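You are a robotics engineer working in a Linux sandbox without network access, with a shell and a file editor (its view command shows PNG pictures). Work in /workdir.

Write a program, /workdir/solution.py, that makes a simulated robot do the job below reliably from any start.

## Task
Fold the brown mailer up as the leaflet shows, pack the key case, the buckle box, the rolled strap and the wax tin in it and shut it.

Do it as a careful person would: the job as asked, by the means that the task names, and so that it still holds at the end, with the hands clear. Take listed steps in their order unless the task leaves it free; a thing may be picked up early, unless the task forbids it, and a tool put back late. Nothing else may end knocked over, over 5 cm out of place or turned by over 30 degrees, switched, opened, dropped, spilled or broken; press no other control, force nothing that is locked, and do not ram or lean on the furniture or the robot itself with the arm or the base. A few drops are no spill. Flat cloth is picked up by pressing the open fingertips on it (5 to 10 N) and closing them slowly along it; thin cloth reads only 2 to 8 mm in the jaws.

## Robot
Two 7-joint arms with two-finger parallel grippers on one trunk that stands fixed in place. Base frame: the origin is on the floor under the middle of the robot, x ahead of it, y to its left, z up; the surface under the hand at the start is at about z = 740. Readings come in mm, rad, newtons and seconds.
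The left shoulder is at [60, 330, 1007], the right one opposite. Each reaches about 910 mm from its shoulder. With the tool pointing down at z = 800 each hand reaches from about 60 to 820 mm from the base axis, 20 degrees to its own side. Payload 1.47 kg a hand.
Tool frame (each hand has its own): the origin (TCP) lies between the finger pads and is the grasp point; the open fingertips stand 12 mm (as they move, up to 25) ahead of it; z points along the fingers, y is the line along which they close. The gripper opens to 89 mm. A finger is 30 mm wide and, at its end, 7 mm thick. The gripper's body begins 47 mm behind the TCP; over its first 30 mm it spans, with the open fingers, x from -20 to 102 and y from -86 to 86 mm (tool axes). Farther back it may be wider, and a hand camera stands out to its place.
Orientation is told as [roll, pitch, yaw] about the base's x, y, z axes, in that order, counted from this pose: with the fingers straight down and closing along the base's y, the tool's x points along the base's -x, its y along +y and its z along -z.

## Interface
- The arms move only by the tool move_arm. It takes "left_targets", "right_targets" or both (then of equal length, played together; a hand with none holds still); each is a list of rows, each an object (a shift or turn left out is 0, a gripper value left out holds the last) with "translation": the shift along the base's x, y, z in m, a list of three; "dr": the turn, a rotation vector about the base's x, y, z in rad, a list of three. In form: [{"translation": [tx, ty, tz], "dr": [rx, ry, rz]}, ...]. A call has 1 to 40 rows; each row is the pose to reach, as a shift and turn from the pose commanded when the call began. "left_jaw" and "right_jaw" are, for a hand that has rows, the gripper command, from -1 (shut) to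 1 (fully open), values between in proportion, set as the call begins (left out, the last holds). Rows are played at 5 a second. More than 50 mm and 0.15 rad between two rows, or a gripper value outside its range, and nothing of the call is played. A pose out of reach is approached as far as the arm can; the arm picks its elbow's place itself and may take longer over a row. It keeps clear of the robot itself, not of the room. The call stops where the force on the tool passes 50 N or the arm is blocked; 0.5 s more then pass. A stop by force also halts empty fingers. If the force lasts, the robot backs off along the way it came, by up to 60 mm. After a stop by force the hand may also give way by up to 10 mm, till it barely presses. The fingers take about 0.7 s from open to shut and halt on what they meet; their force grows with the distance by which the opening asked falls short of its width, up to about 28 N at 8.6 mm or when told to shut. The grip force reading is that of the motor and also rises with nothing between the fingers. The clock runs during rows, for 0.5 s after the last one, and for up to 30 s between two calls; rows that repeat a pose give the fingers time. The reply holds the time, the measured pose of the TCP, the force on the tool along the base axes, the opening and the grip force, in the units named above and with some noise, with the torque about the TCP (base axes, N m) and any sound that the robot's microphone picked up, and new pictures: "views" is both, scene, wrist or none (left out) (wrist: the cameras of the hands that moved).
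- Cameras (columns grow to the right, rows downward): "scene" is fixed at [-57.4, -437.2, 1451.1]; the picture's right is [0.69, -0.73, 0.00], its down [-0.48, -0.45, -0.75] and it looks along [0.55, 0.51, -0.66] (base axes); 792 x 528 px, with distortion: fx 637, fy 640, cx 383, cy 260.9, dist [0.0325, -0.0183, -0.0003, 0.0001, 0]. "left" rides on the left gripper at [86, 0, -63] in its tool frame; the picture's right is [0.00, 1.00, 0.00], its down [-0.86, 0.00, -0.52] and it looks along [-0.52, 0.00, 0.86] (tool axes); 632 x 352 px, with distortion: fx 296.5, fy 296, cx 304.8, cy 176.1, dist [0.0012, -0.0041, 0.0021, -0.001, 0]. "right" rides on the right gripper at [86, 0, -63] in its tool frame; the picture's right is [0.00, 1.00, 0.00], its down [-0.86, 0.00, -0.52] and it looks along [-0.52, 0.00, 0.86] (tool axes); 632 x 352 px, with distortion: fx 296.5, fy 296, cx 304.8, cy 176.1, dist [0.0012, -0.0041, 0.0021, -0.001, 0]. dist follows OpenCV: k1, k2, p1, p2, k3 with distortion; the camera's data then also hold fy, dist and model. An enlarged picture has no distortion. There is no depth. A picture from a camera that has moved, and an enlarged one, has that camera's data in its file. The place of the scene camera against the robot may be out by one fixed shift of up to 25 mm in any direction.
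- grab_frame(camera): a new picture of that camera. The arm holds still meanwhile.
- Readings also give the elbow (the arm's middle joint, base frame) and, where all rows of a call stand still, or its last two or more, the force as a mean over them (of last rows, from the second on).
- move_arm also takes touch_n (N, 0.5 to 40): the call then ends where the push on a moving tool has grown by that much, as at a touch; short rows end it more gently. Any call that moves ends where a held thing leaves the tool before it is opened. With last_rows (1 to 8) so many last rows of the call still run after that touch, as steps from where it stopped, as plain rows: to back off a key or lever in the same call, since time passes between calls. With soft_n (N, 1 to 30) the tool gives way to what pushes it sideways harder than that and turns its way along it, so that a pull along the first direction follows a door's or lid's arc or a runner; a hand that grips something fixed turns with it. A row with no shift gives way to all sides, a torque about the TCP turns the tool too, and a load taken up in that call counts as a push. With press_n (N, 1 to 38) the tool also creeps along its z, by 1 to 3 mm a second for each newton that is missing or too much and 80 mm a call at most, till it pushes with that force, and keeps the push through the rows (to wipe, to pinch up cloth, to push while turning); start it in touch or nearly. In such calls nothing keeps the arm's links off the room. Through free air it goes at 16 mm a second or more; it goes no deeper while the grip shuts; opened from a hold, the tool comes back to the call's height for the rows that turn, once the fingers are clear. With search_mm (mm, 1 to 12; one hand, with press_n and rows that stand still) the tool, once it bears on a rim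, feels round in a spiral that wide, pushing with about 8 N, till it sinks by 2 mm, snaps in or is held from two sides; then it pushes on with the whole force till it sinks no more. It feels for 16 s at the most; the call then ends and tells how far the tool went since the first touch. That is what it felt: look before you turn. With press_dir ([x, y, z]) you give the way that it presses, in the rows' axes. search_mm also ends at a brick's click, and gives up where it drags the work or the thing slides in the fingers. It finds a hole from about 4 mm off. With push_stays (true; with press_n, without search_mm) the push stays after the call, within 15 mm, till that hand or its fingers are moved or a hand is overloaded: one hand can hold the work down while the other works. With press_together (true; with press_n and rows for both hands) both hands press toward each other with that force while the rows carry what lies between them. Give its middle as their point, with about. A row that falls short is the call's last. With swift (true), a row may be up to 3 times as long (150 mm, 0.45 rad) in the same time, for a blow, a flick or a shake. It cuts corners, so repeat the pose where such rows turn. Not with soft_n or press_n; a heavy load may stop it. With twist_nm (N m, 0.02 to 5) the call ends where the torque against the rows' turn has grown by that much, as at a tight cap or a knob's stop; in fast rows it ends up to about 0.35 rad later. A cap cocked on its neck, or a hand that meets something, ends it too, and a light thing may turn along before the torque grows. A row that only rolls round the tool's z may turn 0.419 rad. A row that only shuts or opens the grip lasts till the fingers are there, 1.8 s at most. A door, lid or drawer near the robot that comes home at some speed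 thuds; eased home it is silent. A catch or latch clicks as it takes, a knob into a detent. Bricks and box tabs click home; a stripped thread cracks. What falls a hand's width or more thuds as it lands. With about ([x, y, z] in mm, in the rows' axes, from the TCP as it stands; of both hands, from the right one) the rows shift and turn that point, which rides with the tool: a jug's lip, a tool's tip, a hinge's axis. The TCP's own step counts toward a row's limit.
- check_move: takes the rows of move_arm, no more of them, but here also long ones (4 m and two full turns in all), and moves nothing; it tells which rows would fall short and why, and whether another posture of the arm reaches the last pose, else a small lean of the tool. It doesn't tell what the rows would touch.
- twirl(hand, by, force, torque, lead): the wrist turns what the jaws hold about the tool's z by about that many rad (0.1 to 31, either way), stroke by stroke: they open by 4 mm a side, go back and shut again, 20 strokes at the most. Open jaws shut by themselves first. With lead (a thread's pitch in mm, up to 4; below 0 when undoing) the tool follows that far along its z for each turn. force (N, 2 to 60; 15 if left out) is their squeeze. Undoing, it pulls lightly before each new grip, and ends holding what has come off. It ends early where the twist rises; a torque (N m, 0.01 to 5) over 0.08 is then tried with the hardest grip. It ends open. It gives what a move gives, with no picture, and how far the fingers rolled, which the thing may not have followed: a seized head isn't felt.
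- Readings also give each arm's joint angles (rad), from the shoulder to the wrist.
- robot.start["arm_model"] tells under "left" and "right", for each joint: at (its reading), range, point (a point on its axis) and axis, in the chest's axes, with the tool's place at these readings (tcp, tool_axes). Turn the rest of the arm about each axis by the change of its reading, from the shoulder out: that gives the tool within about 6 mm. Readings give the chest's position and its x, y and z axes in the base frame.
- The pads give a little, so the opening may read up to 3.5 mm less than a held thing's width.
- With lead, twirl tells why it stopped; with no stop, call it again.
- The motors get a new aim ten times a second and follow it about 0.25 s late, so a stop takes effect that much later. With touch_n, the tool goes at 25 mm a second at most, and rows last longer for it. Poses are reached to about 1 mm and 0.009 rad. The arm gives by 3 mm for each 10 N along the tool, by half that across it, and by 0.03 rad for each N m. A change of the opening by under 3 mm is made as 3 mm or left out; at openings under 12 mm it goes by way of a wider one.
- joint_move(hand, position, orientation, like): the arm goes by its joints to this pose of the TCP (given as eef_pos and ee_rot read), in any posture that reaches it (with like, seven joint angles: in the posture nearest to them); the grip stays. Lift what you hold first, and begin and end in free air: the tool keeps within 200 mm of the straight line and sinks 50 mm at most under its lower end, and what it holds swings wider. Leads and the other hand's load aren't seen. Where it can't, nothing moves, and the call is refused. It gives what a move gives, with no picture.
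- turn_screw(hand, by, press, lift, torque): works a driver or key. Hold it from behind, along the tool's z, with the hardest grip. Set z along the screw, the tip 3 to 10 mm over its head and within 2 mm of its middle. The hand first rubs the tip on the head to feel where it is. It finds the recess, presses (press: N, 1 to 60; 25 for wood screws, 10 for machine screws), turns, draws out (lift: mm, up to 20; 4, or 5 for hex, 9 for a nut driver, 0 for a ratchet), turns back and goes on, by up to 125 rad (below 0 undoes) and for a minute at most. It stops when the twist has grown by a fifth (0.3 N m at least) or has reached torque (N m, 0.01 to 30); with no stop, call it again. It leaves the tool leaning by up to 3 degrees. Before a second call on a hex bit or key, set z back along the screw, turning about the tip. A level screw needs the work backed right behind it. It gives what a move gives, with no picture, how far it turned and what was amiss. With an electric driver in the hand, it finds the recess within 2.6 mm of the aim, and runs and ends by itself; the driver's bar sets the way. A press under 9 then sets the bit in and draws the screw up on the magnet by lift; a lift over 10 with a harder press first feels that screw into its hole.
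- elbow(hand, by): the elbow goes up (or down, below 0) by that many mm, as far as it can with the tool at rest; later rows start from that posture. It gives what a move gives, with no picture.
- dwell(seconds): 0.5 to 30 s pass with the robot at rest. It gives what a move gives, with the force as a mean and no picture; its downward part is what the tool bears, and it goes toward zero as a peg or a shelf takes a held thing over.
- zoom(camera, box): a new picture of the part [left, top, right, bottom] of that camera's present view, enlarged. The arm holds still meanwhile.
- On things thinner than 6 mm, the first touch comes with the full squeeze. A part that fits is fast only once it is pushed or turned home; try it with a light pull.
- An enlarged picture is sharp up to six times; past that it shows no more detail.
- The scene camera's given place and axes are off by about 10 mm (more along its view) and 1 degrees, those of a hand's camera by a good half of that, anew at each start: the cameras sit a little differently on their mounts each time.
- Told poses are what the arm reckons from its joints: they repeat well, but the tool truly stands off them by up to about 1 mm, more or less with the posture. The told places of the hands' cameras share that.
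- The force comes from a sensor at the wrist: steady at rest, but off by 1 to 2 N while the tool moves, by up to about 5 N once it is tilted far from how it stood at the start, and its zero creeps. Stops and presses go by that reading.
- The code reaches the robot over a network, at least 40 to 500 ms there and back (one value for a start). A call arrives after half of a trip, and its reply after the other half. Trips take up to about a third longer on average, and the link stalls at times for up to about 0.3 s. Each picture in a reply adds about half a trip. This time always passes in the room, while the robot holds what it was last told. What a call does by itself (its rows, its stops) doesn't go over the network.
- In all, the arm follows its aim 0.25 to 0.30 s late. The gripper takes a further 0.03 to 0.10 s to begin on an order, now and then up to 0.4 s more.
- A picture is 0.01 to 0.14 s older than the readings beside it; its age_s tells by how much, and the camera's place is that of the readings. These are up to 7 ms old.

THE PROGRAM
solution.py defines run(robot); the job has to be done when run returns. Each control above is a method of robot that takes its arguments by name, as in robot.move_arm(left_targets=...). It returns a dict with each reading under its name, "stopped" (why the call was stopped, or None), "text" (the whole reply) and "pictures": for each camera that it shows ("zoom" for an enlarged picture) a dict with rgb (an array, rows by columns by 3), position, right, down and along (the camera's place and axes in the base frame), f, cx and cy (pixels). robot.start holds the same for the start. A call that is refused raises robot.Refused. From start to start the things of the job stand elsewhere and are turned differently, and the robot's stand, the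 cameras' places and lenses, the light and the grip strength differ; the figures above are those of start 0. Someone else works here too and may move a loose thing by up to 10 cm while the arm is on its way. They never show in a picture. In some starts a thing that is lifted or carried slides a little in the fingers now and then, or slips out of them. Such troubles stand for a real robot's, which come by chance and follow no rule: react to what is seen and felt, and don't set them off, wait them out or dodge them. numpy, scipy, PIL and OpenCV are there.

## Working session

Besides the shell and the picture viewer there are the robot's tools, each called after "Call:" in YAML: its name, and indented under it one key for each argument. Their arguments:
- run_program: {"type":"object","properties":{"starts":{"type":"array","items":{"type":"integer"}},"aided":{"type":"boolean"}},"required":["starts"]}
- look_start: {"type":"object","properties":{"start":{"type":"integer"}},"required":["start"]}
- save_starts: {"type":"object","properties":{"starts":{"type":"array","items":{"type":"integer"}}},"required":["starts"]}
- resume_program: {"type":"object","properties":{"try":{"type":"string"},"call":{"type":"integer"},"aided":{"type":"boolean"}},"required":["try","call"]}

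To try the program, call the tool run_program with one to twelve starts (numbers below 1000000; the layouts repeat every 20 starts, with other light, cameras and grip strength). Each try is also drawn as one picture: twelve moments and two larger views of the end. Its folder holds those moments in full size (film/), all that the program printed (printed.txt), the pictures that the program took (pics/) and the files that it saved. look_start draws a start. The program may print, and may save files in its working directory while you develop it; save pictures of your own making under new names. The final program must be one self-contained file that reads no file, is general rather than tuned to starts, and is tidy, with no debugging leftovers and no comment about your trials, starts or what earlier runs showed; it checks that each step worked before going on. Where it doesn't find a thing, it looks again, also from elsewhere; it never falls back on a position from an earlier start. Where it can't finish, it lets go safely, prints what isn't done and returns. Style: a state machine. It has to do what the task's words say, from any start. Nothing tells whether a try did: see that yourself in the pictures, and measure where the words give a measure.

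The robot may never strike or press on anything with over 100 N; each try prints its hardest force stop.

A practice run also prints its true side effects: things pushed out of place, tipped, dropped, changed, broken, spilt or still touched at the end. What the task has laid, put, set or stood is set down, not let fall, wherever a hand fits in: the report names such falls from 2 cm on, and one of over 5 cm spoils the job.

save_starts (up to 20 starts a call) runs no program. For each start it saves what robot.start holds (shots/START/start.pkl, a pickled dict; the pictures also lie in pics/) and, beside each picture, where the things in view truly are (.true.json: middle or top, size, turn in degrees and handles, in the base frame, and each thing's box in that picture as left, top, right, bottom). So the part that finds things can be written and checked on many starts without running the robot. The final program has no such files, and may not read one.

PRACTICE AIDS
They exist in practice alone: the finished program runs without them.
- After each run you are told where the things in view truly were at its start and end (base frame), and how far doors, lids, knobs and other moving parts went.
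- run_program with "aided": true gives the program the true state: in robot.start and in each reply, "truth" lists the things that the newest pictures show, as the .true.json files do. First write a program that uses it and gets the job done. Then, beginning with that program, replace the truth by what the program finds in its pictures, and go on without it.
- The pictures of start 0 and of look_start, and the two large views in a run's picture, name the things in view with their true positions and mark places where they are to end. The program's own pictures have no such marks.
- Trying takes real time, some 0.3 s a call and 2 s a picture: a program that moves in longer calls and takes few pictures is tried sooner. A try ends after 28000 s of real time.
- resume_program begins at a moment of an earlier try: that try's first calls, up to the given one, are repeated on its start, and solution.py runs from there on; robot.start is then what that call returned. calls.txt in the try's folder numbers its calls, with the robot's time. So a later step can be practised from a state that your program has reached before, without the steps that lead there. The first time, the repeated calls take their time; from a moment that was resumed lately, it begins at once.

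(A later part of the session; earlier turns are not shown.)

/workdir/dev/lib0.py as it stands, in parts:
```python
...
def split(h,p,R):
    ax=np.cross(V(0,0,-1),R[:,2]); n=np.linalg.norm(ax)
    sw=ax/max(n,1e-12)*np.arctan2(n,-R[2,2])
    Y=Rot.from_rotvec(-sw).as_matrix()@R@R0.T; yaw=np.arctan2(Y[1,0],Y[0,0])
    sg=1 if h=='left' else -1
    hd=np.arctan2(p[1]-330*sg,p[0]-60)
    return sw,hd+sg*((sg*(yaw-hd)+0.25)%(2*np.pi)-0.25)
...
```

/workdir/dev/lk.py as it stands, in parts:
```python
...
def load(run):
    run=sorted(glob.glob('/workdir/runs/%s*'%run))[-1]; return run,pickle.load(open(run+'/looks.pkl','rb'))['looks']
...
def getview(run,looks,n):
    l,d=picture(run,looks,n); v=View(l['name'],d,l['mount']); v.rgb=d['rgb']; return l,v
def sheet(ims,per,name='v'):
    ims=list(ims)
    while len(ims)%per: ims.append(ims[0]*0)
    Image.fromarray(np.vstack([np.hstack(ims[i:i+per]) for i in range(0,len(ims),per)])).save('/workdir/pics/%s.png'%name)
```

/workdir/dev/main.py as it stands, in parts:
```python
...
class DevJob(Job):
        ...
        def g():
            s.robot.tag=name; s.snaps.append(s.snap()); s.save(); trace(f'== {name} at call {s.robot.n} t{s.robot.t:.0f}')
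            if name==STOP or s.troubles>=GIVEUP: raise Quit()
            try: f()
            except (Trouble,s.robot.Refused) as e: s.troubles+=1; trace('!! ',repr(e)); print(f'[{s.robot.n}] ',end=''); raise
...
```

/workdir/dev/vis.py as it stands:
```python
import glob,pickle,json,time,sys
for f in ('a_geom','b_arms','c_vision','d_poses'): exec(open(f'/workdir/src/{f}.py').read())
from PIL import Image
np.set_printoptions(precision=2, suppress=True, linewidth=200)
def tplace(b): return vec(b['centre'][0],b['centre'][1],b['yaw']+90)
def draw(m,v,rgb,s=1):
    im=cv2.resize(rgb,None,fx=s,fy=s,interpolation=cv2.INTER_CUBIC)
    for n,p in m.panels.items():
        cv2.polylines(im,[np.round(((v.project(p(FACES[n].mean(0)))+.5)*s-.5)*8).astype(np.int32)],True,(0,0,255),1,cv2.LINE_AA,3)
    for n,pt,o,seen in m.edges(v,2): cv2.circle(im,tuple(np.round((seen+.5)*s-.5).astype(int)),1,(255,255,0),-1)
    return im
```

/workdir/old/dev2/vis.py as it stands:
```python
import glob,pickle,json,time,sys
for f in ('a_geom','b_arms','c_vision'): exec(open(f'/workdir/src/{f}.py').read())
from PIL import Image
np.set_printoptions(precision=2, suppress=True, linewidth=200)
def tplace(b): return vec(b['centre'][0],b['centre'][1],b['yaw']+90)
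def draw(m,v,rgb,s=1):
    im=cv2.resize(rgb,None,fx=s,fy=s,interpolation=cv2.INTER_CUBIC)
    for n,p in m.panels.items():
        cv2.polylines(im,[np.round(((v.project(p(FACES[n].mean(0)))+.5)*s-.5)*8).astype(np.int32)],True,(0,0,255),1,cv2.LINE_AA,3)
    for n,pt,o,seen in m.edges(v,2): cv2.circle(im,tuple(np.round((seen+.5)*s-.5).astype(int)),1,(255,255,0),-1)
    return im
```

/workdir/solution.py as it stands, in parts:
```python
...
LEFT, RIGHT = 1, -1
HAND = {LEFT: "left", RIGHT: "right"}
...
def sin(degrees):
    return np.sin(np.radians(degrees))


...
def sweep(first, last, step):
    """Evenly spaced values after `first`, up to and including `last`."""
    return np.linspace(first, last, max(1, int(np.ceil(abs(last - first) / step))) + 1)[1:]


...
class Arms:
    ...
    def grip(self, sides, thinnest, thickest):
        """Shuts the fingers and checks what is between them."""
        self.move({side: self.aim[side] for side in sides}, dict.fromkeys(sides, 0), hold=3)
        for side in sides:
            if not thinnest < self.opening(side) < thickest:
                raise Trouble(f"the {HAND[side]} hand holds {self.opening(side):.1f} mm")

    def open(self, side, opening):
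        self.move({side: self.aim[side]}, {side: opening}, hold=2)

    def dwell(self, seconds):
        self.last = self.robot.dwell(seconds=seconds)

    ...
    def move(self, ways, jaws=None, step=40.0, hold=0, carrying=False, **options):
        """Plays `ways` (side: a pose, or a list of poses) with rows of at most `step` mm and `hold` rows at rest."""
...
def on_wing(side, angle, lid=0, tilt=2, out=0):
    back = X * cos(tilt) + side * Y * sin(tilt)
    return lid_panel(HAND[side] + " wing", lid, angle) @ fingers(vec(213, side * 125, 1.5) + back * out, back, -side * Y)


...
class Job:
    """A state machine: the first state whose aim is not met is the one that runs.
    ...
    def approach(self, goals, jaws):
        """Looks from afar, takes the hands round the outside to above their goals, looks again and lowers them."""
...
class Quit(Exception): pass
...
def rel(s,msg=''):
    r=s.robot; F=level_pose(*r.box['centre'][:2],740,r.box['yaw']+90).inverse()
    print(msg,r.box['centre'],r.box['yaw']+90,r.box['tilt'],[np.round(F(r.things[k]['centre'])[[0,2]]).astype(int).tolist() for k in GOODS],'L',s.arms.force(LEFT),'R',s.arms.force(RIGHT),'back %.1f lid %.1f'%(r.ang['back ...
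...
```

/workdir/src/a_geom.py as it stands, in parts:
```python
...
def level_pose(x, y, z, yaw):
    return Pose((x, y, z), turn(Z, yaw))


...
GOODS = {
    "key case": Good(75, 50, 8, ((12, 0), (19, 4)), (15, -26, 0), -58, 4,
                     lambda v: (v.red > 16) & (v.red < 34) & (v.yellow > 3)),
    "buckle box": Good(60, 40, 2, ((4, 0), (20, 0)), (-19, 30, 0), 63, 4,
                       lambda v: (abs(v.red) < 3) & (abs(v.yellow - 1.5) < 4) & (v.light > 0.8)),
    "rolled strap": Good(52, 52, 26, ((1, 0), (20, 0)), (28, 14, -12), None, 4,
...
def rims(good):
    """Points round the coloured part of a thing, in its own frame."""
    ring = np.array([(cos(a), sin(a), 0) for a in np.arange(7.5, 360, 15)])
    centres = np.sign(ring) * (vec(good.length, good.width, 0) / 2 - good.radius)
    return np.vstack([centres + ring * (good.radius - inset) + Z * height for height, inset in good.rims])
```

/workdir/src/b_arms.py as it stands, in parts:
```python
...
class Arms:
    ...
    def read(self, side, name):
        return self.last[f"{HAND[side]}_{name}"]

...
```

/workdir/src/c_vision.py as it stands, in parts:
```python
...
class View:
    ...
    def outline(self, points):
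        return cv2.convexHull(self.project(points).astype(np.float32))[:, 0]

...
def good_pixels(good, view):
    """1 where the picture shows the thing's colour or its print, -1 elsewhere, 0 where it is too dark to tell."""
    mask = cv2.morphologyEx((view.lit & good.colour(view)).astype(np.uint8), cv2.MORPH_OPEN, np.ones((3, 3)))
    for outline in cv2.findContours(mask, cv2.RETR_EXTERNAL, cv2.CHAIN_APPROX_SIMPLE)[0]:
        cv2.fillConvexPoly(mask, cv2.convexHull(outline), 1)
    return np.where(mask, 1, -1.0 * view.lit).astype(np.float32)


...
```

Call:
resume_program:
  try: "058_start46"
  call: 484
  aided: true

```text
start 46: the program ran to its end; ended at 1010 s after 33 calls; force stops 1, the hardest at 50 N; side effects: mailer right dust is still touched; mailer left dust is still touched; picture: runs/059_start46/film.png
truly, at the start (base frame, mm): brown mailer middle [449.0, 151.0, 741.0], turned -97.0 degrees; key case middle [635.0, -285.0, 758.0], turned -171.0 degrees; brown mailer inside top [453.0, 150.0, 743.0], turned -97.0 degrees; buckle box middle [623.0, -194.0, 759.0], turned -171.0 degrees; rolled strap middle [527.0, -209.0, 759.0], turned -171.0 degrees; wax tin middle [535.0, -301.0, 758.0], turned -171.0 degrees; brown mailer front wall middle [354.0, 162.0, 741.0], turned to 0.0 degrees (shut 90.0, open 0.0); brown mailer back wall middle [544.0, 140.0, 741.0], turned to -0.0 degrees (shut 90.0, open 0.0); brown mailer right outer wall middle [433.0, 17.0, 741.0], turned to 0.0 degrees (shut 90.0, open 0.0); brown mailer right front ear middle [340.0, 34.0, 741.0], turned to -0.0 degrees (shut 90.0, open 0.0); brown mailer right back ear middle [527.0, 12.0, 741.0], turned to 0.0 degrees (shut 90.0, open 0.0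); brown mailer right wall top middle [429.0, -18.0, 741.0], turned to 0.0 degrees (shut 90.0, open 0.0); brown mailer left outer wall middle [465.0, 285.0, 741.0], turned to 0.0 degrees (shut 90.0, open 0.0); brown mailer left front ear middle [370.0, 290.0, 741.0], turned to -0.0 degrees (shut 90.0, open 0.0); brown mailer left back ear middle [557.0, 267.0, 741.0], turned to 0.0 degrees (shut 90.0, open 0.0); brown mailer right inner wall middle [425.0, -52.0, 741.0], turned to 0.0 degrees (shut 90.0, open 0.0)
truly, at the end (base frame, mm): brown mailer middle [501.0, 151.0, 742.0], turned -69.0 degrees; key case middle [535.0, 103.0, 753.0], turned 23.0 degrees; brown mailer inside top [504.0, 152.0, 743.0], turned -69.0 degrees; buckle box middle [451.0, 202.0, 754.0], turned 21.0 degrees; rolled strap middle [517.0, 174.0, 753.0], turned -125.0 degrees; wax tin middle [462.0, 142.0, 752.0], turned -116.0 degrees; brown mailer right lid wing middle [534.0, 69.0, 835.0], turned to 99.0 degrees (shut 90.0, open 0.0); brown mailer left lid wing middle [471.0, 233.0, 835.0], turned to 101.0 degrees (shut 90.0, open 0.0); brown mailer right wall top middle [537.0, 57.0, 804.0], turned to 93.5 degrees (shut 90.0, open 0.0); brown mailer left wall top middle [465.0, 244.0, 805.0], turned to 88.9 degrees (shut 90.0, open 0.0); brown mailer left inner wall middle [466.0, 241.0, 774.0], turned to 90.4 degrees (shut 90.0, open 0.0); brown mailer right inner wall middle [535.0, 61.0, 773.0], turned to 85.9 degrees (shut 90.0, open 0.0); brown mailer right outer wall middle [538.0, 54.0, 773.0], turned to 89.6 degrees (shut 90.0, open 0.0); brown mailer left outer wall middle [463.0, 248.0, 774.0], turned to 89.6 degrees (shut 90.0, open 0.0); brown mailer tuck flap middle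 [461.0, 135.0, 916.0], turned to -1.2 degrees (shut 90.0, open 0.0); brown mailer lid middle [519.0, 158.0, 850.0], turned to 42.5 degrees (shut 90.0, open 0.0)
truly, parts that move: brown mailer front wall turns from 90 (shut) to 0 (open) degrees: 0 at the start, 0 to 151.6 on the way, 89.5 at the end; brown mailer back wall turns from 90 (shut) to 0 (open) degrees: -0 at the start, -0 to 99.5 on the way, 89.5 at the end; brown mailer right outer wall turns from 90 (shut) to 0 (open) degrees: 0 at the start, 0 to 90.4 on the way, 89.6 at the end; brown mailer right front ear turns from 90 (shut) to 0 (open) degrees: -0 at the start, -41.2 to 141.8 on the way, 89.6 at the end; brown mailer right back ear turns from 90 (shut) to 0 (open) degrees: 0 at the start, -0.8 to 140.8 on the way, 89.6 at the end; brown mailer right wall top turns from 90 (shut) to 0 (open) degrees: 0 at the start, -0.7 to 99.7 on the way, 93.5 at the end; brown mailer left outer wall turns from 90 (shut) to 0 (open) degrees: 0 at the start, -0.2 to 91.4 on the way, 89.6 at the end; brown mailer left front ear turns from 90 (shut) to 0 (open) degrees: -0 at the start, -41.2 to 138.9 on the way, 89.6 at the end
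pre [500.0, 148.0, 741.0] 22.0 0 [[19, 12], [-18, 13], [26, 13], [-26, 12]] L [ 0.9 -0.7  0.7] R [ 0.3 -0.9 -0.1] back 89.5 lid -5.5
grip [499.0, 148.0, 742.0] 22.0 0 [[19, 13], [-18, 13], [27, 13], [-26, 12]] L [ 1.  -0.5  0.6] R [ 0.1 -1.  -0.1] back 89.5 lid -0.7
dwell [499.0, 148.0, 742.0] 22.0 0 [[19, 13], [-18, 13], [27, 13], [-26, 12]] L [ 1.  -0.3  0.6] R [-0.2 -1.2 -0.1] back 89.5 lid -0.7
25 [500.0, 148.0, 741.0] 21.0 0 [[19, 12], [-19, 13], [26, 13], [-28, 12]] L [0.8 2.  0.7] R [-0.  -2.5  0.4] back 89.5 lid -1.0
50 [500.0, 149.0, 742.0] 21.0 0 [[19, 13], [-21, 13], [26, 13], [-29, 12]] L [0.9 0.8 0. ] R [ 0.9 -2.5  0.1] back 89.5 lid -1.2
75 [499.0, 150.0, 741.0] 21.0 0 [[18, 12], [-21, 13], [26, 13], [-30, 12]] L [0.3 2.4 0.6] R [ 0.  -3.9  0.1] back 89.5 lid -1.4
100 [499.0, 151.0, 741.0] 21.0 0 [[18, 12], [-21, 13], [26, 13], [-31, 12]] L [0.8 2.4 0.4] R [-0.1 -3.4  0.1] back 89.5 lid -1.3
regrip [499.0, 152.0, 742.0] 20.0 0 [[19, 13], [-21, 13], [27, 13], [-31, 12]] L [ 0.6  1.3 -0.3] R [ 0.4 -3.1  0.5] back 89.5 lid -1.4
regrip [501.0, 151.0, 742.0] 21.0 0 [[18, 13], [-21, 13], [26, 13], [-31, 12]] L [0.6 1.5 0.2] R [ 0.2 -3.  -0.2] back 89.5 lid -1.7
9 [502.0, 152.0, 742.0] 21.0 0 [[17, 13], [-23, 13], [26, 13], [-33, 12]] L [2.  1.9 0.6] R [-0.  -2.8  0.1] back 89.5 lid 7.1
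18 [502.0, 151.0, 742.0] 21.0 0 [[17, 13], [-25, 13], [25, 13], [-35, 12]] L [0.6 2.  0.9] R [ 1.1 -3.5  0.4] back 89.5 lid 15.8
27 [502.0, 151.0, 742.0] 21.0 0 [[16, 13], [-26, 13], [24, 13], [-37, 12]] L [0.  2.5 0.5] R [ 1.4 -3.3  0.6] back 89.5 lid 24.6
36 [501.0, 151.0, 742.0] 21.0 0 [[15, 13], [-27, 13], [24, 13], [-38, 12]] L [-0.4  2.  -0.1] R [ 1.6 -3.3  2.2] back 89.5 lid 33.5
45 [500.0, 151.0, 742.0] 21.0 0 [[15, 13], [-27, 13], [24, 13], [-39, 12]] L [-0.4  1.5 -0.2] R [-0.8 -3.5  3.8] back 89.5 lid 33.5
dwell [501.0, 151.0, 742.0] 21.0 0 [[15, 13], [-28, 14], [23, 13], [-40, 12]] L [-0.7  2.  -0.4] R [-0.4 -3.3  3.6] back 89.5 lid 33.5
end fold the wings in call 517 t 1010 shorts []
```

```bash
cd /workdir && echo "DZ=3" >> solution.py
```

```text
(no output)
```

Call:
resume_program:
  try: "058_start46"
  call: 484
  aided: true

```text
start 46: the program ran to its end; ended at 1009 s after 33 calls; force stops 0; side effects: mailer flap is still touched; mailer right dust is still touched; mailer left dust is still touched; picture: runs/060_start46/film.png
truly, at the start (base frame, mm): brown mailer middle [449.0, 151.0, 741.0], turned -97.0 degrees; key case middle [635.0, -285.0, 758.0], turned -171.0 degrees; brown mailer inside top [453.0, 150.0, 743.0], turned -97.0 degrees; buckle box middle [623.0, -194.0, 759.0], turned -171.0 degrees; rolled strap middle [527.0, -209.0, 759.0], turned -171.0 degrees; wax tin middle [535.0, -301.0, 758.0], turned -171.0 degrees; brown mailer front wall middle [354.0, 162.0, 741.0], turned to 0.0 degrees (shut 90.0, open 0.0); brown mailer back wall middle [544.0, 140.0, 741.0], turned to -0.0 degrees (shut 90.0, open 0.0); brown mailer right outer wall middle [433.0, 17.0, 741.0], turned to 0.0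 degrees (shut 90.0, open 0.0); brown mailer right front ear middle [340.0, 34.0, 741.0], turned to -0.0 degrees (shut 90.0, open 0.0); brown mailer right back ear middle [527.0, 12.0, 741.0], turned to 0.0 degrees (shut 90.0, open 0.0); brown mailer right wall top middle [429.0, -18.0, 741.0], turned to 0.0 degrees (shut 90.0, open 0.0); brown mailer left outer wall middle [465.0, 285.0, 741.0], turned to 0.0 degrees (shut 90.0, open 0.0); brown mailer left front ear middle [370.0, 290.0, 741.0], turned to -0.0 degrees (shut 90.0, open 0.0); brown mailer left back ear middle [557.0, 267.0, 741.0], turned to 0.0 degrees (shut 90.0, open 0.0); brown mailer right inner wall middle [425.0, -52.0, 741.0], turned to 0.0 degrees (shut 90.0, open 0.0)
truly, at the end (base frame, mm): brown mailer middle [502.0, 151.0, 741.0], turned -69.0 degrees; key case middle [537.0, 104.0, 752.0], turned 23.0 degrees; brown mailer inside top [506.0, 153.0, 743.0], turned -69.0 degrees; buckle box middle [456.0, 203.0, 753.0], turned 22.0 degrees; rolled strap middle [518.0, 174.0, 753.0], turned -125.0 degrees; wax tin middle [469.0, 144.0, 752.0], turned -116.0 degrees; brown mailer right lid wing middle [535.0, 69.0, 832.0], turned to 99.3 degrees (shut 90.0, open 0.0); brown mailer left lid wing middle [471.0, 233.0, 832.0], turned to 101.1 degrees (shut 90.0, open 0.0); brown mailer right wall top middle [538.0, 58.0, 804.0], turned to 93.4 degrees (shut 90.0, open 0.0); brown mailer left wall top middle [466.0, 245.0, 805.0], turned to 88.9 degrees (shut 90.0, open 0.0); brown mailer left inner wall middle [467.0, 241.0, 774.0], turned to 90.5 degrees (shut 90.0, open 0.0); brown mailer right inner wall middle [537.0, 62.0, 773.0], turned to 85.9 degrees (shut 90.0, open 0.0); brown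 mailer right outer wall middle [540.0, 55.0, 773.0], turned to 89.6 degrees (shut 90.0, open 0.0); brown mailer left outer wall middle [464.0, 248.0, 773.0], turned to 89.6 degrees (shut 90.0, open 0.0); brown mailer tuck flap middle [459.0, 135.0, 911.0], turned to -3.3 degrees (shut 90.0, open 0.0); brown mailer lid middle [518.0, 158.0, 848.0], turned to 44.9 degrees (shut 90.0, open 0.0)
truly, parts that move: brown mailer front wall turns from 90 (shut) to 0 (open) degrees: 0 at the start, 0 to 89.5 on the way, 89.5 at the end; brown mailer back wall turns from 90 (shut) to 0 (open) degrees: -0 at the start, -0 to 89.5 on the way, 89.5 at the end; brown mailer right outer wall turns from 90 (shut) to 0 (open) degrees: 0 at the start, 0 to 89.6 on the way, 89.6 at the end; brown mailer right front ear turns from 90 (shut) to 0 (open) degrees: -0 at the start, -0 to 89.6 on the way, 89.6 at the end; brown mailer right back ear turns from 90 (shut) to 0 (open) degrees: 0 at the start, 0 to 89.6 on the way, 89.6 at the end; brown mailer right wall top turns from 90 (shut) to 0 (open) degrees: 0 at the start, 0 to 93.6 on the way, 93.4 at the end; brown mailer left outer wall turns from 90 (shut) to 0 (open) degrees: 0 at the start, 0 to 89.6 on the way, 89.6 at the end; brown mailer left front ear turns from 90 (shut) to 0 (open) degrees: -0 at the start, -0 to 89.6 on the way, 89.6 at the end
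pre [500.0, 148.0, 741.0] 22.0 0 [[19, 12], [-18, 13], [26, 13], [-26, 12]] L [ 0.6 -0.8  0.6] R [ 0.3 -0.8  0. ] back 89.5 lid -5.5
grip [499.0, 147.0, 741.0] 22.0 0 [[19, 12], [-18, 13], [27, 13], [-26, 12]] L [ 0.4 -0.7  0.6] R [ 0.3 -0.9 -0. ] back 89.5 lid -0.8
dwell [500.0, 147.0, 742.0] 22.0 0 [[18, 13], [-19, 13], [26, 13], [-27, 12]] L [ 0.2 -0.7  0.6] R [ 0.2 -1.  -0.1] back 89.5 lid -0.8
25 [500.0, 148.0, 742.0] 21.0 0 [[19, 13], [-19, 13], [27, 13], [-27, 12]] L [-0.5 -1.1  4.6] R [-0.3 -1.7  4. ] back 89.5 lid -0.3
50 [500.0, 149.0, 741.0] 21.0 0 [[19, 12], [-18, 13], [26, 13], [-27, 12]] L [-1.4 -1.4  4.7] R [ 1.  -1.7  3.7] back 89.5 lid -0.1
75 [500.0, 150.0, 742.0] 21.0 0 [[18, 13], [-18, 13], [26, 13], [-27, 12]] L [-2.3 -1.   4.6] R [ 0.8 -3.1  3.2] back 89.5 lid -0.1
100 [500.0, 150.0, 741.0] 21.0 0 [[18, 12], [-18, 13], [26, 13], [-27, 12]] L [ 0.1 -1.3  4.1] R [ 0.5 -3.5  3.8] back 89.5 lid -0.2
regrip [499.0, 151.0, 741.0] 21.0 0 [[19, 12], [-18, 13], [26, 13], [-26, 12]] L [-0.1  0.2 -0.1] R [ 0.6 -2.9  4.2] back 89.5 lid -0.5
regrip [501.0, 151.0, 742.0] 21.0 0 [[19, 13], [-19, 13], [26, 13], [-27, 12]] L [0.9 1.7 0.8] R [-0.  -3.1 -0.3] back 89.5 lid -0.9
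9 [503.0, 152.0, 741.0] 22.0 0 [[18, 12], [-19, 13], [26, 13], [-28, 12]] L [0.3 3.7 4.9] R [ 1.8 -2.9  1.9] back 89.5 lid 7.9
18 [504.0, 152.0, 741.0] 21.0 0 [[18, 12], [-20, 13], [26, 13], [-28, 12]] L [1.3 2.8 4. ] R [ 2.  -3.2  1.4] back 89.5 lid 17.0
27 [503.0, 152.0, 741.0] 22.0 0 [[17, 12], [-21, 13], [24, 13], [-30, 12]] L [-0.2  2.1  4.4] R [ 0.3 -3.7  2.9] back 89.5 lid 26.2
36 [503.0, 152.0, 741.0] 22.0 0 [[15, 12], [-23, 13], [23, 13], [-32, 12]] L [-1.1  2.1  4. ] R [ 1.3 -3.5  1.9] back 89.5 lid 35.3
45 [502.0, 151.0, 741.0] 21.0 0 [[15, 12], [-24, 13], [23, 13], [-33, 12]] L [0.2 0.6 3.6] R [ 0.8 -3.4  2.8] back 89.5 lid 44.5
dwell [502.0, 151.0, 741.0] 21.0 0 [[16, 12], [-24, 13], [23, 13], [-33, 12]] L [-0.2  1.2  1.7] R [ 0.1 -3.7  2.9] back 89.5 lid 44.9
end fold the wings in call 517 t 1009 shorts []
```

```bash
cd /workdir && cat >> solution.py <<'EOF'
def wings(self):
    arms, off = self.arms, -100 * sin(self.mailer.angles["lid"]) * X
    self.approach({side: on_wing(side, 0, 0, 15, 50) + off for side in HAND}, {LEFT: 40, RIGHT: 40})
    arms.move({side: on_wing(side, 0, 0, 15) + off for side in HAND}, step=20, hold=1)
    arms.move({side: on_wing(side, 0, 0, 15) for side in HAND}, step=5, hold=1); rel(self,'pre')
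    arms.grip(HAND, 1.5, 5); rel(self,'grip')
    arms.move({side: [on_wing(side, a, 0, 15)-Z*3*min(1,a/10) for a in sweep(0, 100, 5)] for side in HAND},hold=2); rel(self,100)
    for side in HAND:
        arms.open(side, 12)
        arms.move({side: on_wing(side, 100)}, hold=1)
        arms.grip([side], 1.5, 5); rel(self,'regrip')
    arms.move({side: on_wing(side, 100, 0) - Z * DZ for side in HAND},step=2,hold=2); rel(self,'pressed')
    for a0 in (0,15,30):
        arms.move({side: [on_wing(side, 100, a) - Z * DZ for a in sweep(a0, a0+15, 3)] for side in HAND}); rel(self,a0+15)
    arms.dwell(4); rel(self,'dwell')
    raise Quit()
Job.wings=wings
DZ=7
EOF
```

```text
(no output)
```

Call:
resume_program:
  try: "058_start46"
  call: 484
  aided: true

```text
start 46: the program ran to its end; ended at 1004 s after 28 calls; force stops 0; side effects: mailer flap is still touched; mailer right dust is still touched; mailer left dust is still touched; picture: runs/061_start46/film.png
truly, at the start (base frame, mm): brown mailer middle [449.0, 151.0, 741.0], turned -97.0 degrees; key case middle [635.0, -285.0, 758.0], turned -171.0 degrees; brown mailer inside top [453.0, 150.0, 743.0], turned -97.0 degrees; buckle box middle [623.0, -194.0, 759.0], turned -171.0 degrees; rolled strap middle [527.0, -209.0, 759.0], turned -171.0 degrees; wax tin middle [535.0, -301.0, 758.0], turned -171.0 degrees; brown mailer front wall middle [354.0, 162.0, 741.0], turned to 0.0 degrees (shut 90.0, open 0.0); brown mailer back wall middle [544.0, 140.0, 741.0], turned to -0.0 degrees (shut 90.0, open 0.0); brown mailer right outer wall middle [433.0, 17.0, 741.0], turned to 0.0 degrees (shut 90.0, open 0.0); brown mailer right front ear middle [340.0, 34.0, 741.0], turned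 to -0.0 degrees (shut 90.0, open 0.0); brown mailer right back ear middle [527.0, 12.0, 741.0], turned to 0.0 degrees (shut 90.0, open 0.0); brown mailer right wall top middle [429.0, -18.0, 741.0], turned to 0.0 degrees (shut 90.0, open 0.0); brown mailer left outer wall middle [465.0, 285.0, 741.0], turned to 0.0 degrees (shut 90.0, open 0.0); brown mailer left front ear middle [370.0, 290.0, 741.0], turned to -0.0 degrees (shut 90.0, open 0.0); brown mailer left back ear middle [557.0, 267.0, 741.0], turned to 0.0 degrees (shut 90.0, open 0.0); brown mailer right inner wall middle [425.0, -52.0, 741.0], turned to 0.0 degrees (shut 90.0, open 0.0)
truly, at the end (base frame, mm): brown mailer middle [504.0, 152.0, 741.0], turned -69.0 degrees; key case middle [539.0, 105.0, 752.0], turned 24.0 degrees; brown mailer inside top [507.0, 154.0, 743.0], turned -69.0 degrees; buckle box middle [458.0, 204.0, 753.0], turned 22.0 degrees; rolled strap middle [520.0, 175.0, 753.0], turned -125.0 degrees; wax tin middle [472.0, 145.0, 752.0], turned -116.0 degrees; brown mailer right lid wing middle [536.0, 70.0, 831.0], turned to 99.7 degrees (shut 90.0, open 0.0); brown mailer left lid wing middle [472.0, 234.0, 831.0], turned to 100.6 degrees (shut 90.0, open 0.0); brown mailer right wall top middle [540.0, 59.0, 804.0], turned to 93.3 degrees (shut 90.0, open 0.0); brown mailer left wall top middle [467.0, 245.0, 805.0], turned to 88.7 degrees (shut 90.0, open 0.0); brown mailer left inner wall middle [468.0, 242.0, 774.0], turned to 90.6 degrees (shut 90.0, open 0.0); brown mailer right inner wall middle [539.0, 62.0, 773.0], turned to 86.1 degrees (shut 90.0, open 0.0); brown mailer right outer wall middle [541.0, 56.0, 773.0], turned to 89.6 degrees (shut 90.0, open 0.0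); brown mailer left outer wall middle [466.0, 248.0, 773.0], turned to 89.6 degrees (shut 90.0, open 0.0); brown mailer tuck flap middle [459.0, 135.0, 910.0], turned to -3.2 degrees (shut 90.0, open 0.0); brown mailer lid middle [519.0, 158.0, 847.0], turned to 45.7 degrees (shut 90.0, open 0.0)
truly, parts that move: brown mailer front wall turns from 90 (shut) to 0 (open) degrees: 0 at the start, 0 to 89.5 on the way, 89.5 at the end; brown mailer back wall turns from 90 (shut) to 0 (open) degrees: -0 at the start, -0 to 89.5 on the way, 89.5 at the end; brown mailer right outer wall turns from 90 (shut) to 0 (open) degrees: 0 at the start, 0 to 89.6 on the way, 89.6 at the end; brown mailer right front ear turns from 90 (shut) to 0 (open) degrees: -0 at the start, -0 to 89.6 on the way, 89.6 at the end; brown mailer right back ear turns from 90 (shut) to 0 (open) degrees: 0 at the start, 0 to 89.6 on the way, 89.6 at the end; brown mailer right wall top turns from 90 (shut) to 0 (open) degrees: 0 at the start, 0 to 93.6 on the way, 93.3 at the end; brown mailer left outer wall turns from 90 (shut) to 0 (open) degrees: 0 at the start, 0 to 89.6 on the way, 89.6 at the end; brown mailer left front ear turns from 90 (shut) to 0 (open) degrees: -0 at the start, -0 to 89.6 on the way, 89.6 at the end
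pre [500.0, 148.0, 741.0] 22.0 0 [[19, 12], [-18, 13], [26, 13], [-26, 12]] L [ 0.2 -0.6  0.4] R [ 0.4 -0.9  0.1] back 89.5 lid -5.5
grip [499.0, 147.0, 742.0] 22.0 0 [[19, 13], [-18, 13], [26, 13], [-26, 12]] L [ 0.3 -0.5  0.3] R [ 0.1 -1.   0. ] back 89.5 lid -0.8
100 [499.0, 151.0, 741.0] 21.0 0 [[19, 12], [-18, 13], [26, 13], [-26, 12]] L [-0.3  0.6  5.1] R [ 0.6 -3.8  3.4] back 89.5 lid -0.2
regrip [499.0, 152.0, 741.0] 20.0 0 [[20, 12], [-19, 13], [26, 13], [-26, 12]] L [ 0.3  1.6 -0. ] R [ 0.1 -3.3  3.6] back 89.5 lid -0.4
regrip [501.0, 152.0, 742.0] 21.0 0 [[20, 13], [-19, 13], [26, 13], [-27, 12]] L [0.7 1.5 0.9] R [-0.1 -2.5 -0.3] back 89.5 lid -0.8
pressed [502.0, 152.0, 743.0] 21.0 2 [[20, 14], [-19, 15], [26, 14], [-27, 14]] L [-2.3  3.3 11.1] R [ 0.3 -4.7  5. ] back 89.5 lid 2.1
15 [503.0, 152.0, 741.0] 21.0 0 [[20, 12], [-19, 13], [26, 13], [-27, 12]] L [-1.   3.4  7.5] R [ 0.3 -4.2  3.7] back 89.5 lid 15.2
30 [505.0, 152.0, 741.0] 21.0 0 [[17, 12], [-22, 13], [24, 13], [-30, 12]] L [2.  3.4 6.8] R [-2.8 -5.   3.8] back 89.5 lid 30.0
45 [504.0, 152.0, 741.0] 21.0 0 [[16, 12], [-24, 13], [23, 13], [-32, 12]] L [0.7 0.8 3.1] R [ 0.5 -4.5  3.4] back 89.5 lid 45.7
dwell [504.0, 152.0, 741.0] 21.0 0 [[16, 12], [-24, 13], [23, 13], [-32, 12]] L [0.3 1.  3.5] R [ 0.7 -4.1  3.1] back 89.5 lid 45.7
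end fold the wings in call 512 t 1004 shorts []
```

```bash
cd /workdir && cat dev/lk.py dev/t44.py dev/rel.py; grep -h "good " runs/058_start*/trace.txt | cut -c1-170 | head -120
```

```text
exec(open('/workdir/dev/vis.py').read())
def load(run):
    run=sorted(glob.glob('/workdir/runs/%s*'%run))[-1]; return run,pickle.load(open(run+'/looks.pkl','rb'))['looks']
def picture(run,looks,n):
    views=[l for l in looks if l['kind']=='view']; files=sorted(f for f in glob.glob(run+'/pics/*.png') if not f.split('/')[-1].startswith('000_'))
    i=[l['n'] for l in views].index(n); f=files[i]; assert views[i]['name'] in f.split('/')[-1],(f,views[i]['name'])
    d=json.load(open(f[:-3]+'json')); d['rgb']=np.array(Image.open(f).convert('RGB')); return views[i],d
def getview(run,looks,n):
    l,d=picture(run,looks,n); v=View(l['name'],d,l['mount']); v.rgb=d['rgb']; return l,v
def sheet(ims,per,name='v'):
    ims=list(ims)
    while len(ims)%per: ims.append(ims[0]*0)
    Image.fromarray(np.vstack([np.hstack(ims[i:i+per]) for i in range(0,len(ims),per)])).save('/workdir/pics/%s.png'%name)
exec(open('/workdir/dev/lk.py').read())
class Trouble(Exception): pass
for r in sorted(glob.glob('/workdir/runs/%s*'%sys.argv[1])):
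    run,looks=load(r.split('/')[-1])
    for k,g in GOODS.items():
        L=[l for l in looks if l['kind']=='view' and l['name']=='right' and k in l['tag'] and not l['held']]
        if len(L)<2: continue
        t=L[-1]['things'][k]; P=level_pose(*t['centre'],t['yaw'])-Z*g.rims[1][0]/2; V=[getview(run,looks,l['n'])[1] for l in L[-2:]]; s=''
        for views in (V[:1],V):
            f=fit_good(g,views,P@level_pose(3,-3,-2,5),(8,8,4,8))[0]; p,sh=place_good(g,views,P@level_pose(3,-3,-2,5)); s+=f' | free z {f.p[2]-P.p[2]:.1f} {p.p-P.p} {(p.yaw-P.yaw+90)%180-90:.0f} {sh:.2f}'
        print(r[-7:],k,s)
exec(open('/workdir/dev/vis.py').read())
for run in sorted(sum([glob.glob('/workdir/runs/%s*'%p) for p in sys.argv[1:]],[])):
    log=pickle.load(open(run+'/log.pkl','rb')); last=None; print(run[-11:])
    for e in log:
        if not any(k in e['tag'] for k in('check','wings','tuck','shut')): continue
        b=e['box']; F=level_pose(*b['centre'][:2],740,b['yaw']+90).inverse()
        r=np.array([F(e['things'][k]['centre'])[:2] for k in GOODS])
        if last is None or np.abs(r-last).max()>2.5 and 'wings' in e['tag']:
            print('  ',e['n'],e['tag'][:12],b['centre'],b['yaw']+90,b['tilt'],np.round(r).astype(int).tolist()); last=r
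   good key case [ 360.3 -352.6  749. ] -53.0 share 1.02 moved [0. 0. 0.] err [0.3 0.4 0.5] 1.0
   good key case [ 359.6 -352.2  749. ] -53.8 share 1.01 moved [-0.1 -0.3  0. ] err [-0.4  0.8  0.5] 0.2
   good key case [517.3 127.8 827.2] 22.2 share 0.95 moved [-7.2 -2.9  3. ] err [-7.7 -3.2  3.7] 0.2
   good buckle box [ 436.2 -300.4  749. ] -52.0 share 1.01 moved [0. 0. 0.] err [ 1.2 -0.4  0. ] 2.0
   good buckle box [ 435.5 -300.3  749. ] -53.5 share 1.00 moved [0. 0. 0.] err [ 0.5 -0.3  0. ] 0.5
   good buckle box [471.  168.  824.2] 22.0 share 0.98 moved [-1.2 -0.5  0.7] err [-1.  -0.   0.2] 0.0
   good rolled strap [ 379.  -222.8  749. ] 0.0 share 0.96 moved [0. 0. 0.] err [ 1.  -0.8  0. ] 54.0
   good rolled strap [ 378.5 -222.5  749. ] 0.0 share 0.94 moved [0.  0.2 0. ] err [ 0.5 -0.5  0. ] 54.0
   good rolled strap [521.5 172.3 824.1] 9.8 share 1.01 moved [0. 0. 0.] err [ 0.5  0.3 -0.9] 34.8
   good wax tin [ 300.5 -272.   749. ] 0.0 share 0.95 moved [0. 0. 0.] err [0.5 0.  0. ] 54.0
   good wax tin [ 301.5 -272.2  749. ] 0.0 share -1.02 moved [ 0.  -0.2  0. ] err [-93.5  29.8   0. ] 53.0
   good wax tin [ 396.  -302.5  749. ] 0.0 share 0.94 moved [0. 0. 0.] err [ 1.  -0.5  0. ] 53.0
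   good wax tin [ 396.  -302.5  749. ] 0.0 share 0.91 moved [0. 0. 0.] err [ 1.  -0.5  0. ] 53.0
   good wax tin [478.7 145.1 820.1] 21.8 share 0.95 moved [ 2.1  0.8 -4. ] err [ 2.7  1.1 -2.9] 19.8
   good key case [543.8 108.7 743. ] 18.1 share 0.99 moved [7.3 7.3 0. ] err [-0.2  2.7  0.5] -3.9
   good buckle box [462.2 200.1 743. ] 20.9 share 0.97 moved [2.3 0.9 0. ] err [ 1.2 -1.9  0. ] -0.1
   good rolled strap [522.5 170.4 743. ] 10.0 share 1.00 moved [ 0.8 -1.4  0. ] err [ 1.5 -1.6  0. ] 35.0
   good wax tin [475.4 142.9 743. ] 22.1 share 0.53 moved [-1.7 -1.2  0. ] err [ 1.4 -0.1  0. ] 20.1
   good wax tin [473.5 142.8 749. ] 0.0 share 0.82 moved [0.  0.2 0. ] err [-0.5 -0.2  6. ] -2.0
   good wax tin [473.5 142.8 749. ] 0.0 share 0.42 moved [0. 0. 0.] err [-0.5 -0.2  6. ] -2.0
   good wax tin [474.2 143.2 749. ] 0.0 share 0.81 moved [0.2 0.  0. ] err [0.2 0.2 6. ] -2.0
   good wax tin [475.  143.5 749. ] 0.0 share 0.49 moved [0.2 0.2 0. ] err [1.  0.5 6. ] -2.0
   good wax tin [474.2 143.2 749. ] 0.0 share 0.81 moved [1.5 0.  0. ] err [0.2 0.2 6. ] -2.0
   good wax tin [474.8 143.2 749. ] 0.0 share 0.49 moved [0. 0. 0.] err [0.8 0.2 6. ] -2.0
   good wax tin [474.8 143.  749. ] 0.0 share 0.82 moved [0.2 0.  0. ] err [0.8 0.  6. ] -2.0
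   good wax tin [474.5 143.5 749. ] 0.0 share 0.46 moved [-0.2  0.   0. ] err [0.5 0.5 6. ] -2.0
   good key case [ 495.5 -271.4  749. ] -40.0 share 1.02 moved [-0.2 -0.2  0. ] err [ 0.5 -0.4  0.5] 0.0
   good key case [ 495.5 -271.4  749. ] -40.0 share 0.98 moved [0. 0. 0.] err [ 0.5 -0.4  0.5] 0.0
   good key case [515.2 128.2 827.9] 21.9 share 0.90 moved [-8.6 -3.4  4.2] err [-8.8 -3.8  3.4] -0.1
   good buckle box [ 556.4 -203.   749. ] -40.5 share 1.01 moved [-0.2 -0.2  0. ] err [ 0.4 -0.   0. ] -0.5
   good buckle box [ 555.8 -202.6  749. ] -41.0 share 0.98 moved [-0.2  0.2  0. ] err [-0.2  0.4  0. ] -1.0
   good buckle box [474.3 170.2 818.5] 22.1 share 1.02 moved [ 0.9  0.4 -6. ] err [ 0.2  0.2 -1.5] 0.1
   good rolled strap [ 482.5 -140.8  749. ] 0.0 share 0.99 moved [0. 0. 0.] err [ 0.5 -0.8  0. ] 40.0
   good rolled strap [ 482.5 -140.5  749. ] 0.0 share 0.97 moved [0.  0.2 0. ] err [ 0.5 -0.5  0. ] 40.0
   good rolled strap [522.9 172.4 824.4] 10.3 share 0.99 moved [-0.7 -0.1  1. ] err [-0.1  0.4  0.4] -47.7
   good wax tin [ 419.2 -206.8  749. ] 0.0 share 0.98 moved [0.2 0.  0. ] err [ 1.2 -0.8  0. ] 40.0
   good wax tin [ 418.8 -206.5  749. ] 0.0 share 0.95 moved [ 0.  -0.2  0. ] err [ 0.8 -0.5  0. ] 40.0
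   good wax tin [479.1 144.6 822.4] 22.6 share 0.96 moved [ 0.7  0.3 -1.3] err [ 1.2  0.7 -1.6] 22.6
   good key case [544.7 109.5 743. ] 23.3 share 1.01 moved [8.7 7.8 0. ] err [-0.3  2.5  0.5] 1.3
   good buckle box [461.2 199.7 743. ] 23.3 share 0.93 moved [0.5 0.2 0. ] err [ 1.2 -1.3  0. ] 1.3
   good rolled strap [524.  172.8 743. ] 10.4 share 1.01 moved [1.  0.2 0. ] err [ 1.  -0.2  0. ] -46.6
   good wax tin [477.9 143.3 743. ] 22.4 share 0.96 moved [-0.1 -1.1  0. ] err [ 0.9 -0.7  0. ] 22.4
   good key case [ 358.4 -130.7  749. ] 163.5 share 1.02 moved [0. 0. 0.] err [-0.6  0.3  0.5] -0.5
   good key case [ 357.8 -131.   749. ] 163.5 share 1.01 moved [0. 0. 0.] err [-1.2 -0.   0.5] -0.5
   good key case [518.9 128.  827.7] 22.3 share 0.93 moved [-6.9 -2.9  4. ] err [-7.1 -3.   4.2] 0.3
   good buckle box [ 331.2 -218.1  749. ] -16.0 share 1.01 moved [ 0.2 -0.1  0. ] err [0.2 0.9 0. ] 0.0
   good buckle box [ 330.9 -218.5  749. ] -16.3 share 0.99 moved [ 0.2 -0.1  0. ] err [-0.1  0.5  0. ] -0.2
   good buckle box [472.1 168.7 823.3] 22.6 share 0.98 moved [-0.7 -0.3 -0.5] err [-0.9 -0.3 -0.7] -0.4
   good rolled strap [ 425.2 -246.5  749. ] 0.0 share 1.00 moved [0.2 0.  0. ] err [ 1.2 -0.5  0. ] 16.0
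   good rolled strap [ 425.2 -246.2  749. ] 0.0 share 1.00 moved [0.  0.2 0. ] err [ 1.2 -0.2  0. ] 16.0
   good rolled strap [520.7 171.4 824.6] 10.5 share 1.00 moved [-0.7 -0.1  1. ] err [-0.4  0.4  0.6] -38.5
   good wax tin [ 456.8 -159.8  749. ] 0.0 share 0.99 moved [-0.2 -0.2  0. ] err [ 0.8 -0.8  0. ] 16.0
   good wax tin [ 457.  -159.5  749. ] 0.0 share 0.99 moved [0.2 0.2 0. ] err [ 1.  -0.5  0. ] 16.0
   good wax tin [476.9 144.3 822.8] 22.3 share 0.95 moved [-0. -0. -1.] err [ 1.   0.3 -1.2] 2.3
   good key case [543.9 108.9 743. ] 23.4 share 0.98 moved [7.1 7.8 0. ] err [-1.1  3.9  0.5] 1.4
   good buckle box [461.9 199.3 743. ] 22.3 share 0.96 moved [2.  0.3 0. ] err [ 0.9 -0.7  0. ] 0.3
   good rolled strap [523.3 171.  743. ] 10.2 share 1.01 moved [ 1.6 -0.2  0. ] err [ 0.3 -0.   0. ] -38.8
   good wax tin [478.3 142.9 743. ] 22.3 share 0.61 moved [ 1.3 -0.5  0. ] err [ 2.3 -0.1  0. ] 2.3
   good key case [ 635.2 -286.2  749. ] -170.8 share 0.98 moved [ 0.3 -0.2  0. ] err [ 0.2 -1.2  0.5] 0.2
   good key case [ 635.2 -286.2  749. ] -171.5 share 0.95 moved [0. 0. 0.] err [ 0.2 -1.2  0.5] -0.5
   good key case [524.5 131.3 824. ] 22.1 share 1.01 moved [0. 0. 0.] err [ 1.5 -0.7 -0.5] 0.1
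   good buckle box [ 621.8 -194.4  749. ] 9.0 share 0.99 moved [-0.3  0.2  0. ] err [-1.2 -0.4  0. ] 0.0
   good buckle box [ 622.8 -194.5  749. ] 9.0 share 0.98 moved [-0.   0.2  0. ] err [-0.2 -0.5  0. ] 0.0
   good buckle box [473.3 169.  823.1] 21.8 share 1.00 moved [ 0.5  0.2 -0. ] err [ 1.3 -1.1 -0.9] -0.2
   good rolled strap [ 528.5 -210.8  749. ] 0.0 share 0.98 moved [0.  0.2 0. ] err [ 1.5 -1.8  0. ] -9.0
   good rolled strap [ 528.  -210.8  749. ] 0.0 share 0.96 moved [0. 0. 0.] err [ 1.  -1.8  0. ] -9.0
   good rolled strap [521.9 171.6 824.6] 10.5 share 1.00 moved [-1.2 -0.2 -0. ] err [ 1.9 -0.4  0.6] -46.5
   good wax tin [ 536.2 -303.   749. ] 0.0 share 0.97 moved [-0.2  0.2  0. ] err [ 1.2 -2.   0. ] -9.0
   good wax tin [ 536.2 -303.   749. ] 0.0 share 0.94 moved [0. 0. 0.] err [ 1.2 -2.   0. ] -9.0
   good wax tin [478.5 145.  821.9] 22.2 share 0.95 moved [ 1.2  0.5 -2.2] err [ 3.5 -0.  -2.1] -41.8
   good key case [539.7 105.7 743. ] 22.7 share 0.92 moved [2.6 4.3 0. ] err [0.7 2.7 0.5] -1.3
   good buckle box [460.3 199.1 743. ] 22.2 share 0.95 moved [0. 0. 0.] err [ 1.3 -2.9  0. ] 0.2
   good rolled strap [519.8 170.8 743. ] 10.2 share 1.01 moved [-2.8 -1.5  0. ] err [ 1.8 -2.2  0. ] -45.8
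   good wax tin [475.3 141.1 743. ] 22.2 share 0.90 moved [-2. -3.  0.] err [ 1.3 -2.9  0. ] -42.8
   good key case [ 481.5 -222.8  749. ] 97.0 share 1.03 moved [0. 0. 0.] err [-0.5 -0.8  0.5] 1.0
   good key case [ 482.  -222.5  749. ] 96.0 share 0.99 moved [-0.   0.2  0. ] err [-0.  -0.5  0.5] 0.0
   good key case [516.5 128.  826.9] 21.8 share 0.91 moved [-7.2 -2.9  2.5] err [-7.5 -4.   2.4] -0.2
   good buckle box [ 573.2 -215.9  749. ] 96.5 share 1.02 moved [-0.2 -0.3  0. ] err [-0.8 -1.9  0. ] 0.5
   good buckle box [ 573.1 -214.9  749. ] 96.5 share 0.98 moved [0. 0. 0.] err [-0.9 -0.9  0. ] 0.5
   good buckle box [471.4 167.4 823.3] 22.2 share 0.98 moved [-1.6 -0.7 -0.8] err [-1.6 -1.6  0.3] 0.2
   good rolled strap [ 563.8 -119.   749. ] 0.0 share 1.00 moved [0.2 0.  0. ] err [ 0.8 -1.   0. ] 84.0
   good rolled strap [ 563.5 -118.8  749. ] 0.0 share 0.98 moved [0.2 0.2 0. ] err [ 0.5 -0.8  0. ] 84.0
   good rolled strap [521.5 171.6 824. ] 10.1 share 0.99 moved [-0.7 -0.1 -0. ] err [-0.5 -0.4  0. ] 75.1
   good wax tin [ 471.2 -123.2  749. ] 0.0 share 0.96 moved [ 0.  -0.2  0. ] err [ 0.2 -1.2  0. ] 84.0
   good wax tin [ 471.5 -122.8  749. ] 0.0 share 0.95 moved [0.2 0.  0. ] err [ 0.5 -0.8  0. ] 84.0
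   good wax tin [477.1 143.3 824.1] 21.9 share 0.93 moved [-0.2 -0.1  0. ] err [ 0.1 -0.7  0.1] 73.9
   good key case [543.2 108.8 743. ] 22.2 share 1.01 moved [6.8 7.1 0. ] err [-1.8  1.8  0.5] 0.2
   good buckle box [462.8 200.1 743. ] 21.2 share 0.93 moved [2.3 0.9 0. ] err [ 0.8 -2.9  0. ] -0.8
   good rolled strap [523.8 171.7 743. ] 10.2 share 1.01 moved [ 1.1 -0.3  0. ] err [ 0.8 -1.3  0. ] 75.2
   good wax tin [477.4 143.5 743. ] 22.2 share 0.95 moved [-0.3 -0.7  0. ] err [ 0.4 -1.5  0. ] 74.2
   good key case [ 623.6 -218.8  749. ] -126.0 share 0.96 moved [0. 0. 0.] err [0.6 1.2 0.5] 1.0
   good key case [ 623.2 -218.5  749. ] -127.0 share 0.95 moved [0. 0. 0.] err [0.2 1.5 0.5] -0.0
   good key case [519.6 128.5 826.8] 21.8 share 0.90 moved [-6.5 -2.6  2.8] err [-8.4 -3.5  2.3] -0.2
   good buckle box [ 548.6 -163.8  749. ] 53.8 share 0.95 moved [0. 0. 0.] err [-1.4 -0.8  0. ] 0.8
   good buckle box [ 548.3 -164.2  749. ] 53.8 share 0.88 moved [0. 0. 0.] err [-1.7 -1.2  0. ] 0.8
   good buckle box [470.2 167.5 822.6] 21.8 share 0.98 moved [-3.  -1.2 -1.5] err [-1.8 -0.5 -0.4] -0.2
   good rolled strap [ 491.5 -241.2  749. ] 0.0 share 0.98 moved [ 0.  -0.2  0. ] err [-0.5 -0.2  0. ] -53.0
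   good rolled strap [ 491.5 -241.2  749. ] 0.0 share 0.95 moved [0. 0. 0.] err [-0.5 -0.2  0. ] -53.0
   good rolled strap [521.5 172.3 824.8] 9.7 share 0.98 moved [-2.  -0.3 -0. ] err [-2.5 -0.7 -0.2] -78.3
   good wax tin [ 561.8 -300.2  749. ] 0.0 share 0.98 moved [-0.2  0.   0. ] err [-0.2  0.8  0. ] -53.0
   good wax tin [ 561.8 -300.2  749. ] 0.0 share 0.96 moved [0. 0. 0.] err [-0.2  0.8  0. ] -53.0
   good wax tin [478.6 145.1 821.4] 21.6 share 0.94 moved [ 1.4  0.5 -2. ] err [-0.3  0.1 -1.6] -87.4
   good key case [543.  108.4 743. ] 19.9 share 0.97 moved [5.9 6.7 0. ] err [-2.   2.4  0.5] -2.1
   good buckle box [462.2 201.2 743. ] 21.5 share 0.93 moved [1.5 1.7 0. ] err [-1.8 -1.8  0. ] 0.5
   good rolled strap [524.  172.3 743. ] 10.0 share 1.01 moved [1.  0.2 0. ] err [-2.  -0.7  0. ] -78.0
   good wax tin [478.1 143.6 743. ] 22.0 share 0.91 moved [ 0.4 -0.9  0. ] err [-0.9 -0.4  0. ] -87.0
```

```bash
cd /workdir && cat > dev/t45.py <<'EOF'
exec(open('/workdir/dev/lk.py').read())
class Trouble(Exception): pass
ims=[]
for r in sorted(glob.glob('/workdir/runs/%s*'%sys.argv[1])):
    run,looks=load(r.split('/')[-1]); k=sys.argv[2]; g=GOODS[k]
    L=[l for l in looks if l['kind']=='view' and l['name']=='right' and (l['held']==k if len(sys.argv)<4 else l['tag']=='check the goods')]
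    if not L: continue
    l=L[-1] if len(sys.argv)<4 else L[0]; v=getview(run,looks,l['n'])[1]; t=l['things'][k]; P=level_pose(*t['centre'],t['yaw'])-Z*g.rims[1][0]/2
    im=v.rgb.copy(); px=good_pixels(g,v)
    for c in cv2.findContours((px>0).astype(np.uint8),cv2.RETR_EXTERNAL,cv2.CHAIN_APPROX_SIMPLE)[0]: cv2.polylines(im,[c],True,(255,0,255),1)
    cv2.polylines(im,[np.round(v.outline(P(rims(g)))).astype(np.int32)],True,(0,255,255),1)
    ims.append(im)
sheet(ims,2)
EOF
python3 dev/t45.py 058 "key case"
```

```text
(no output)
```

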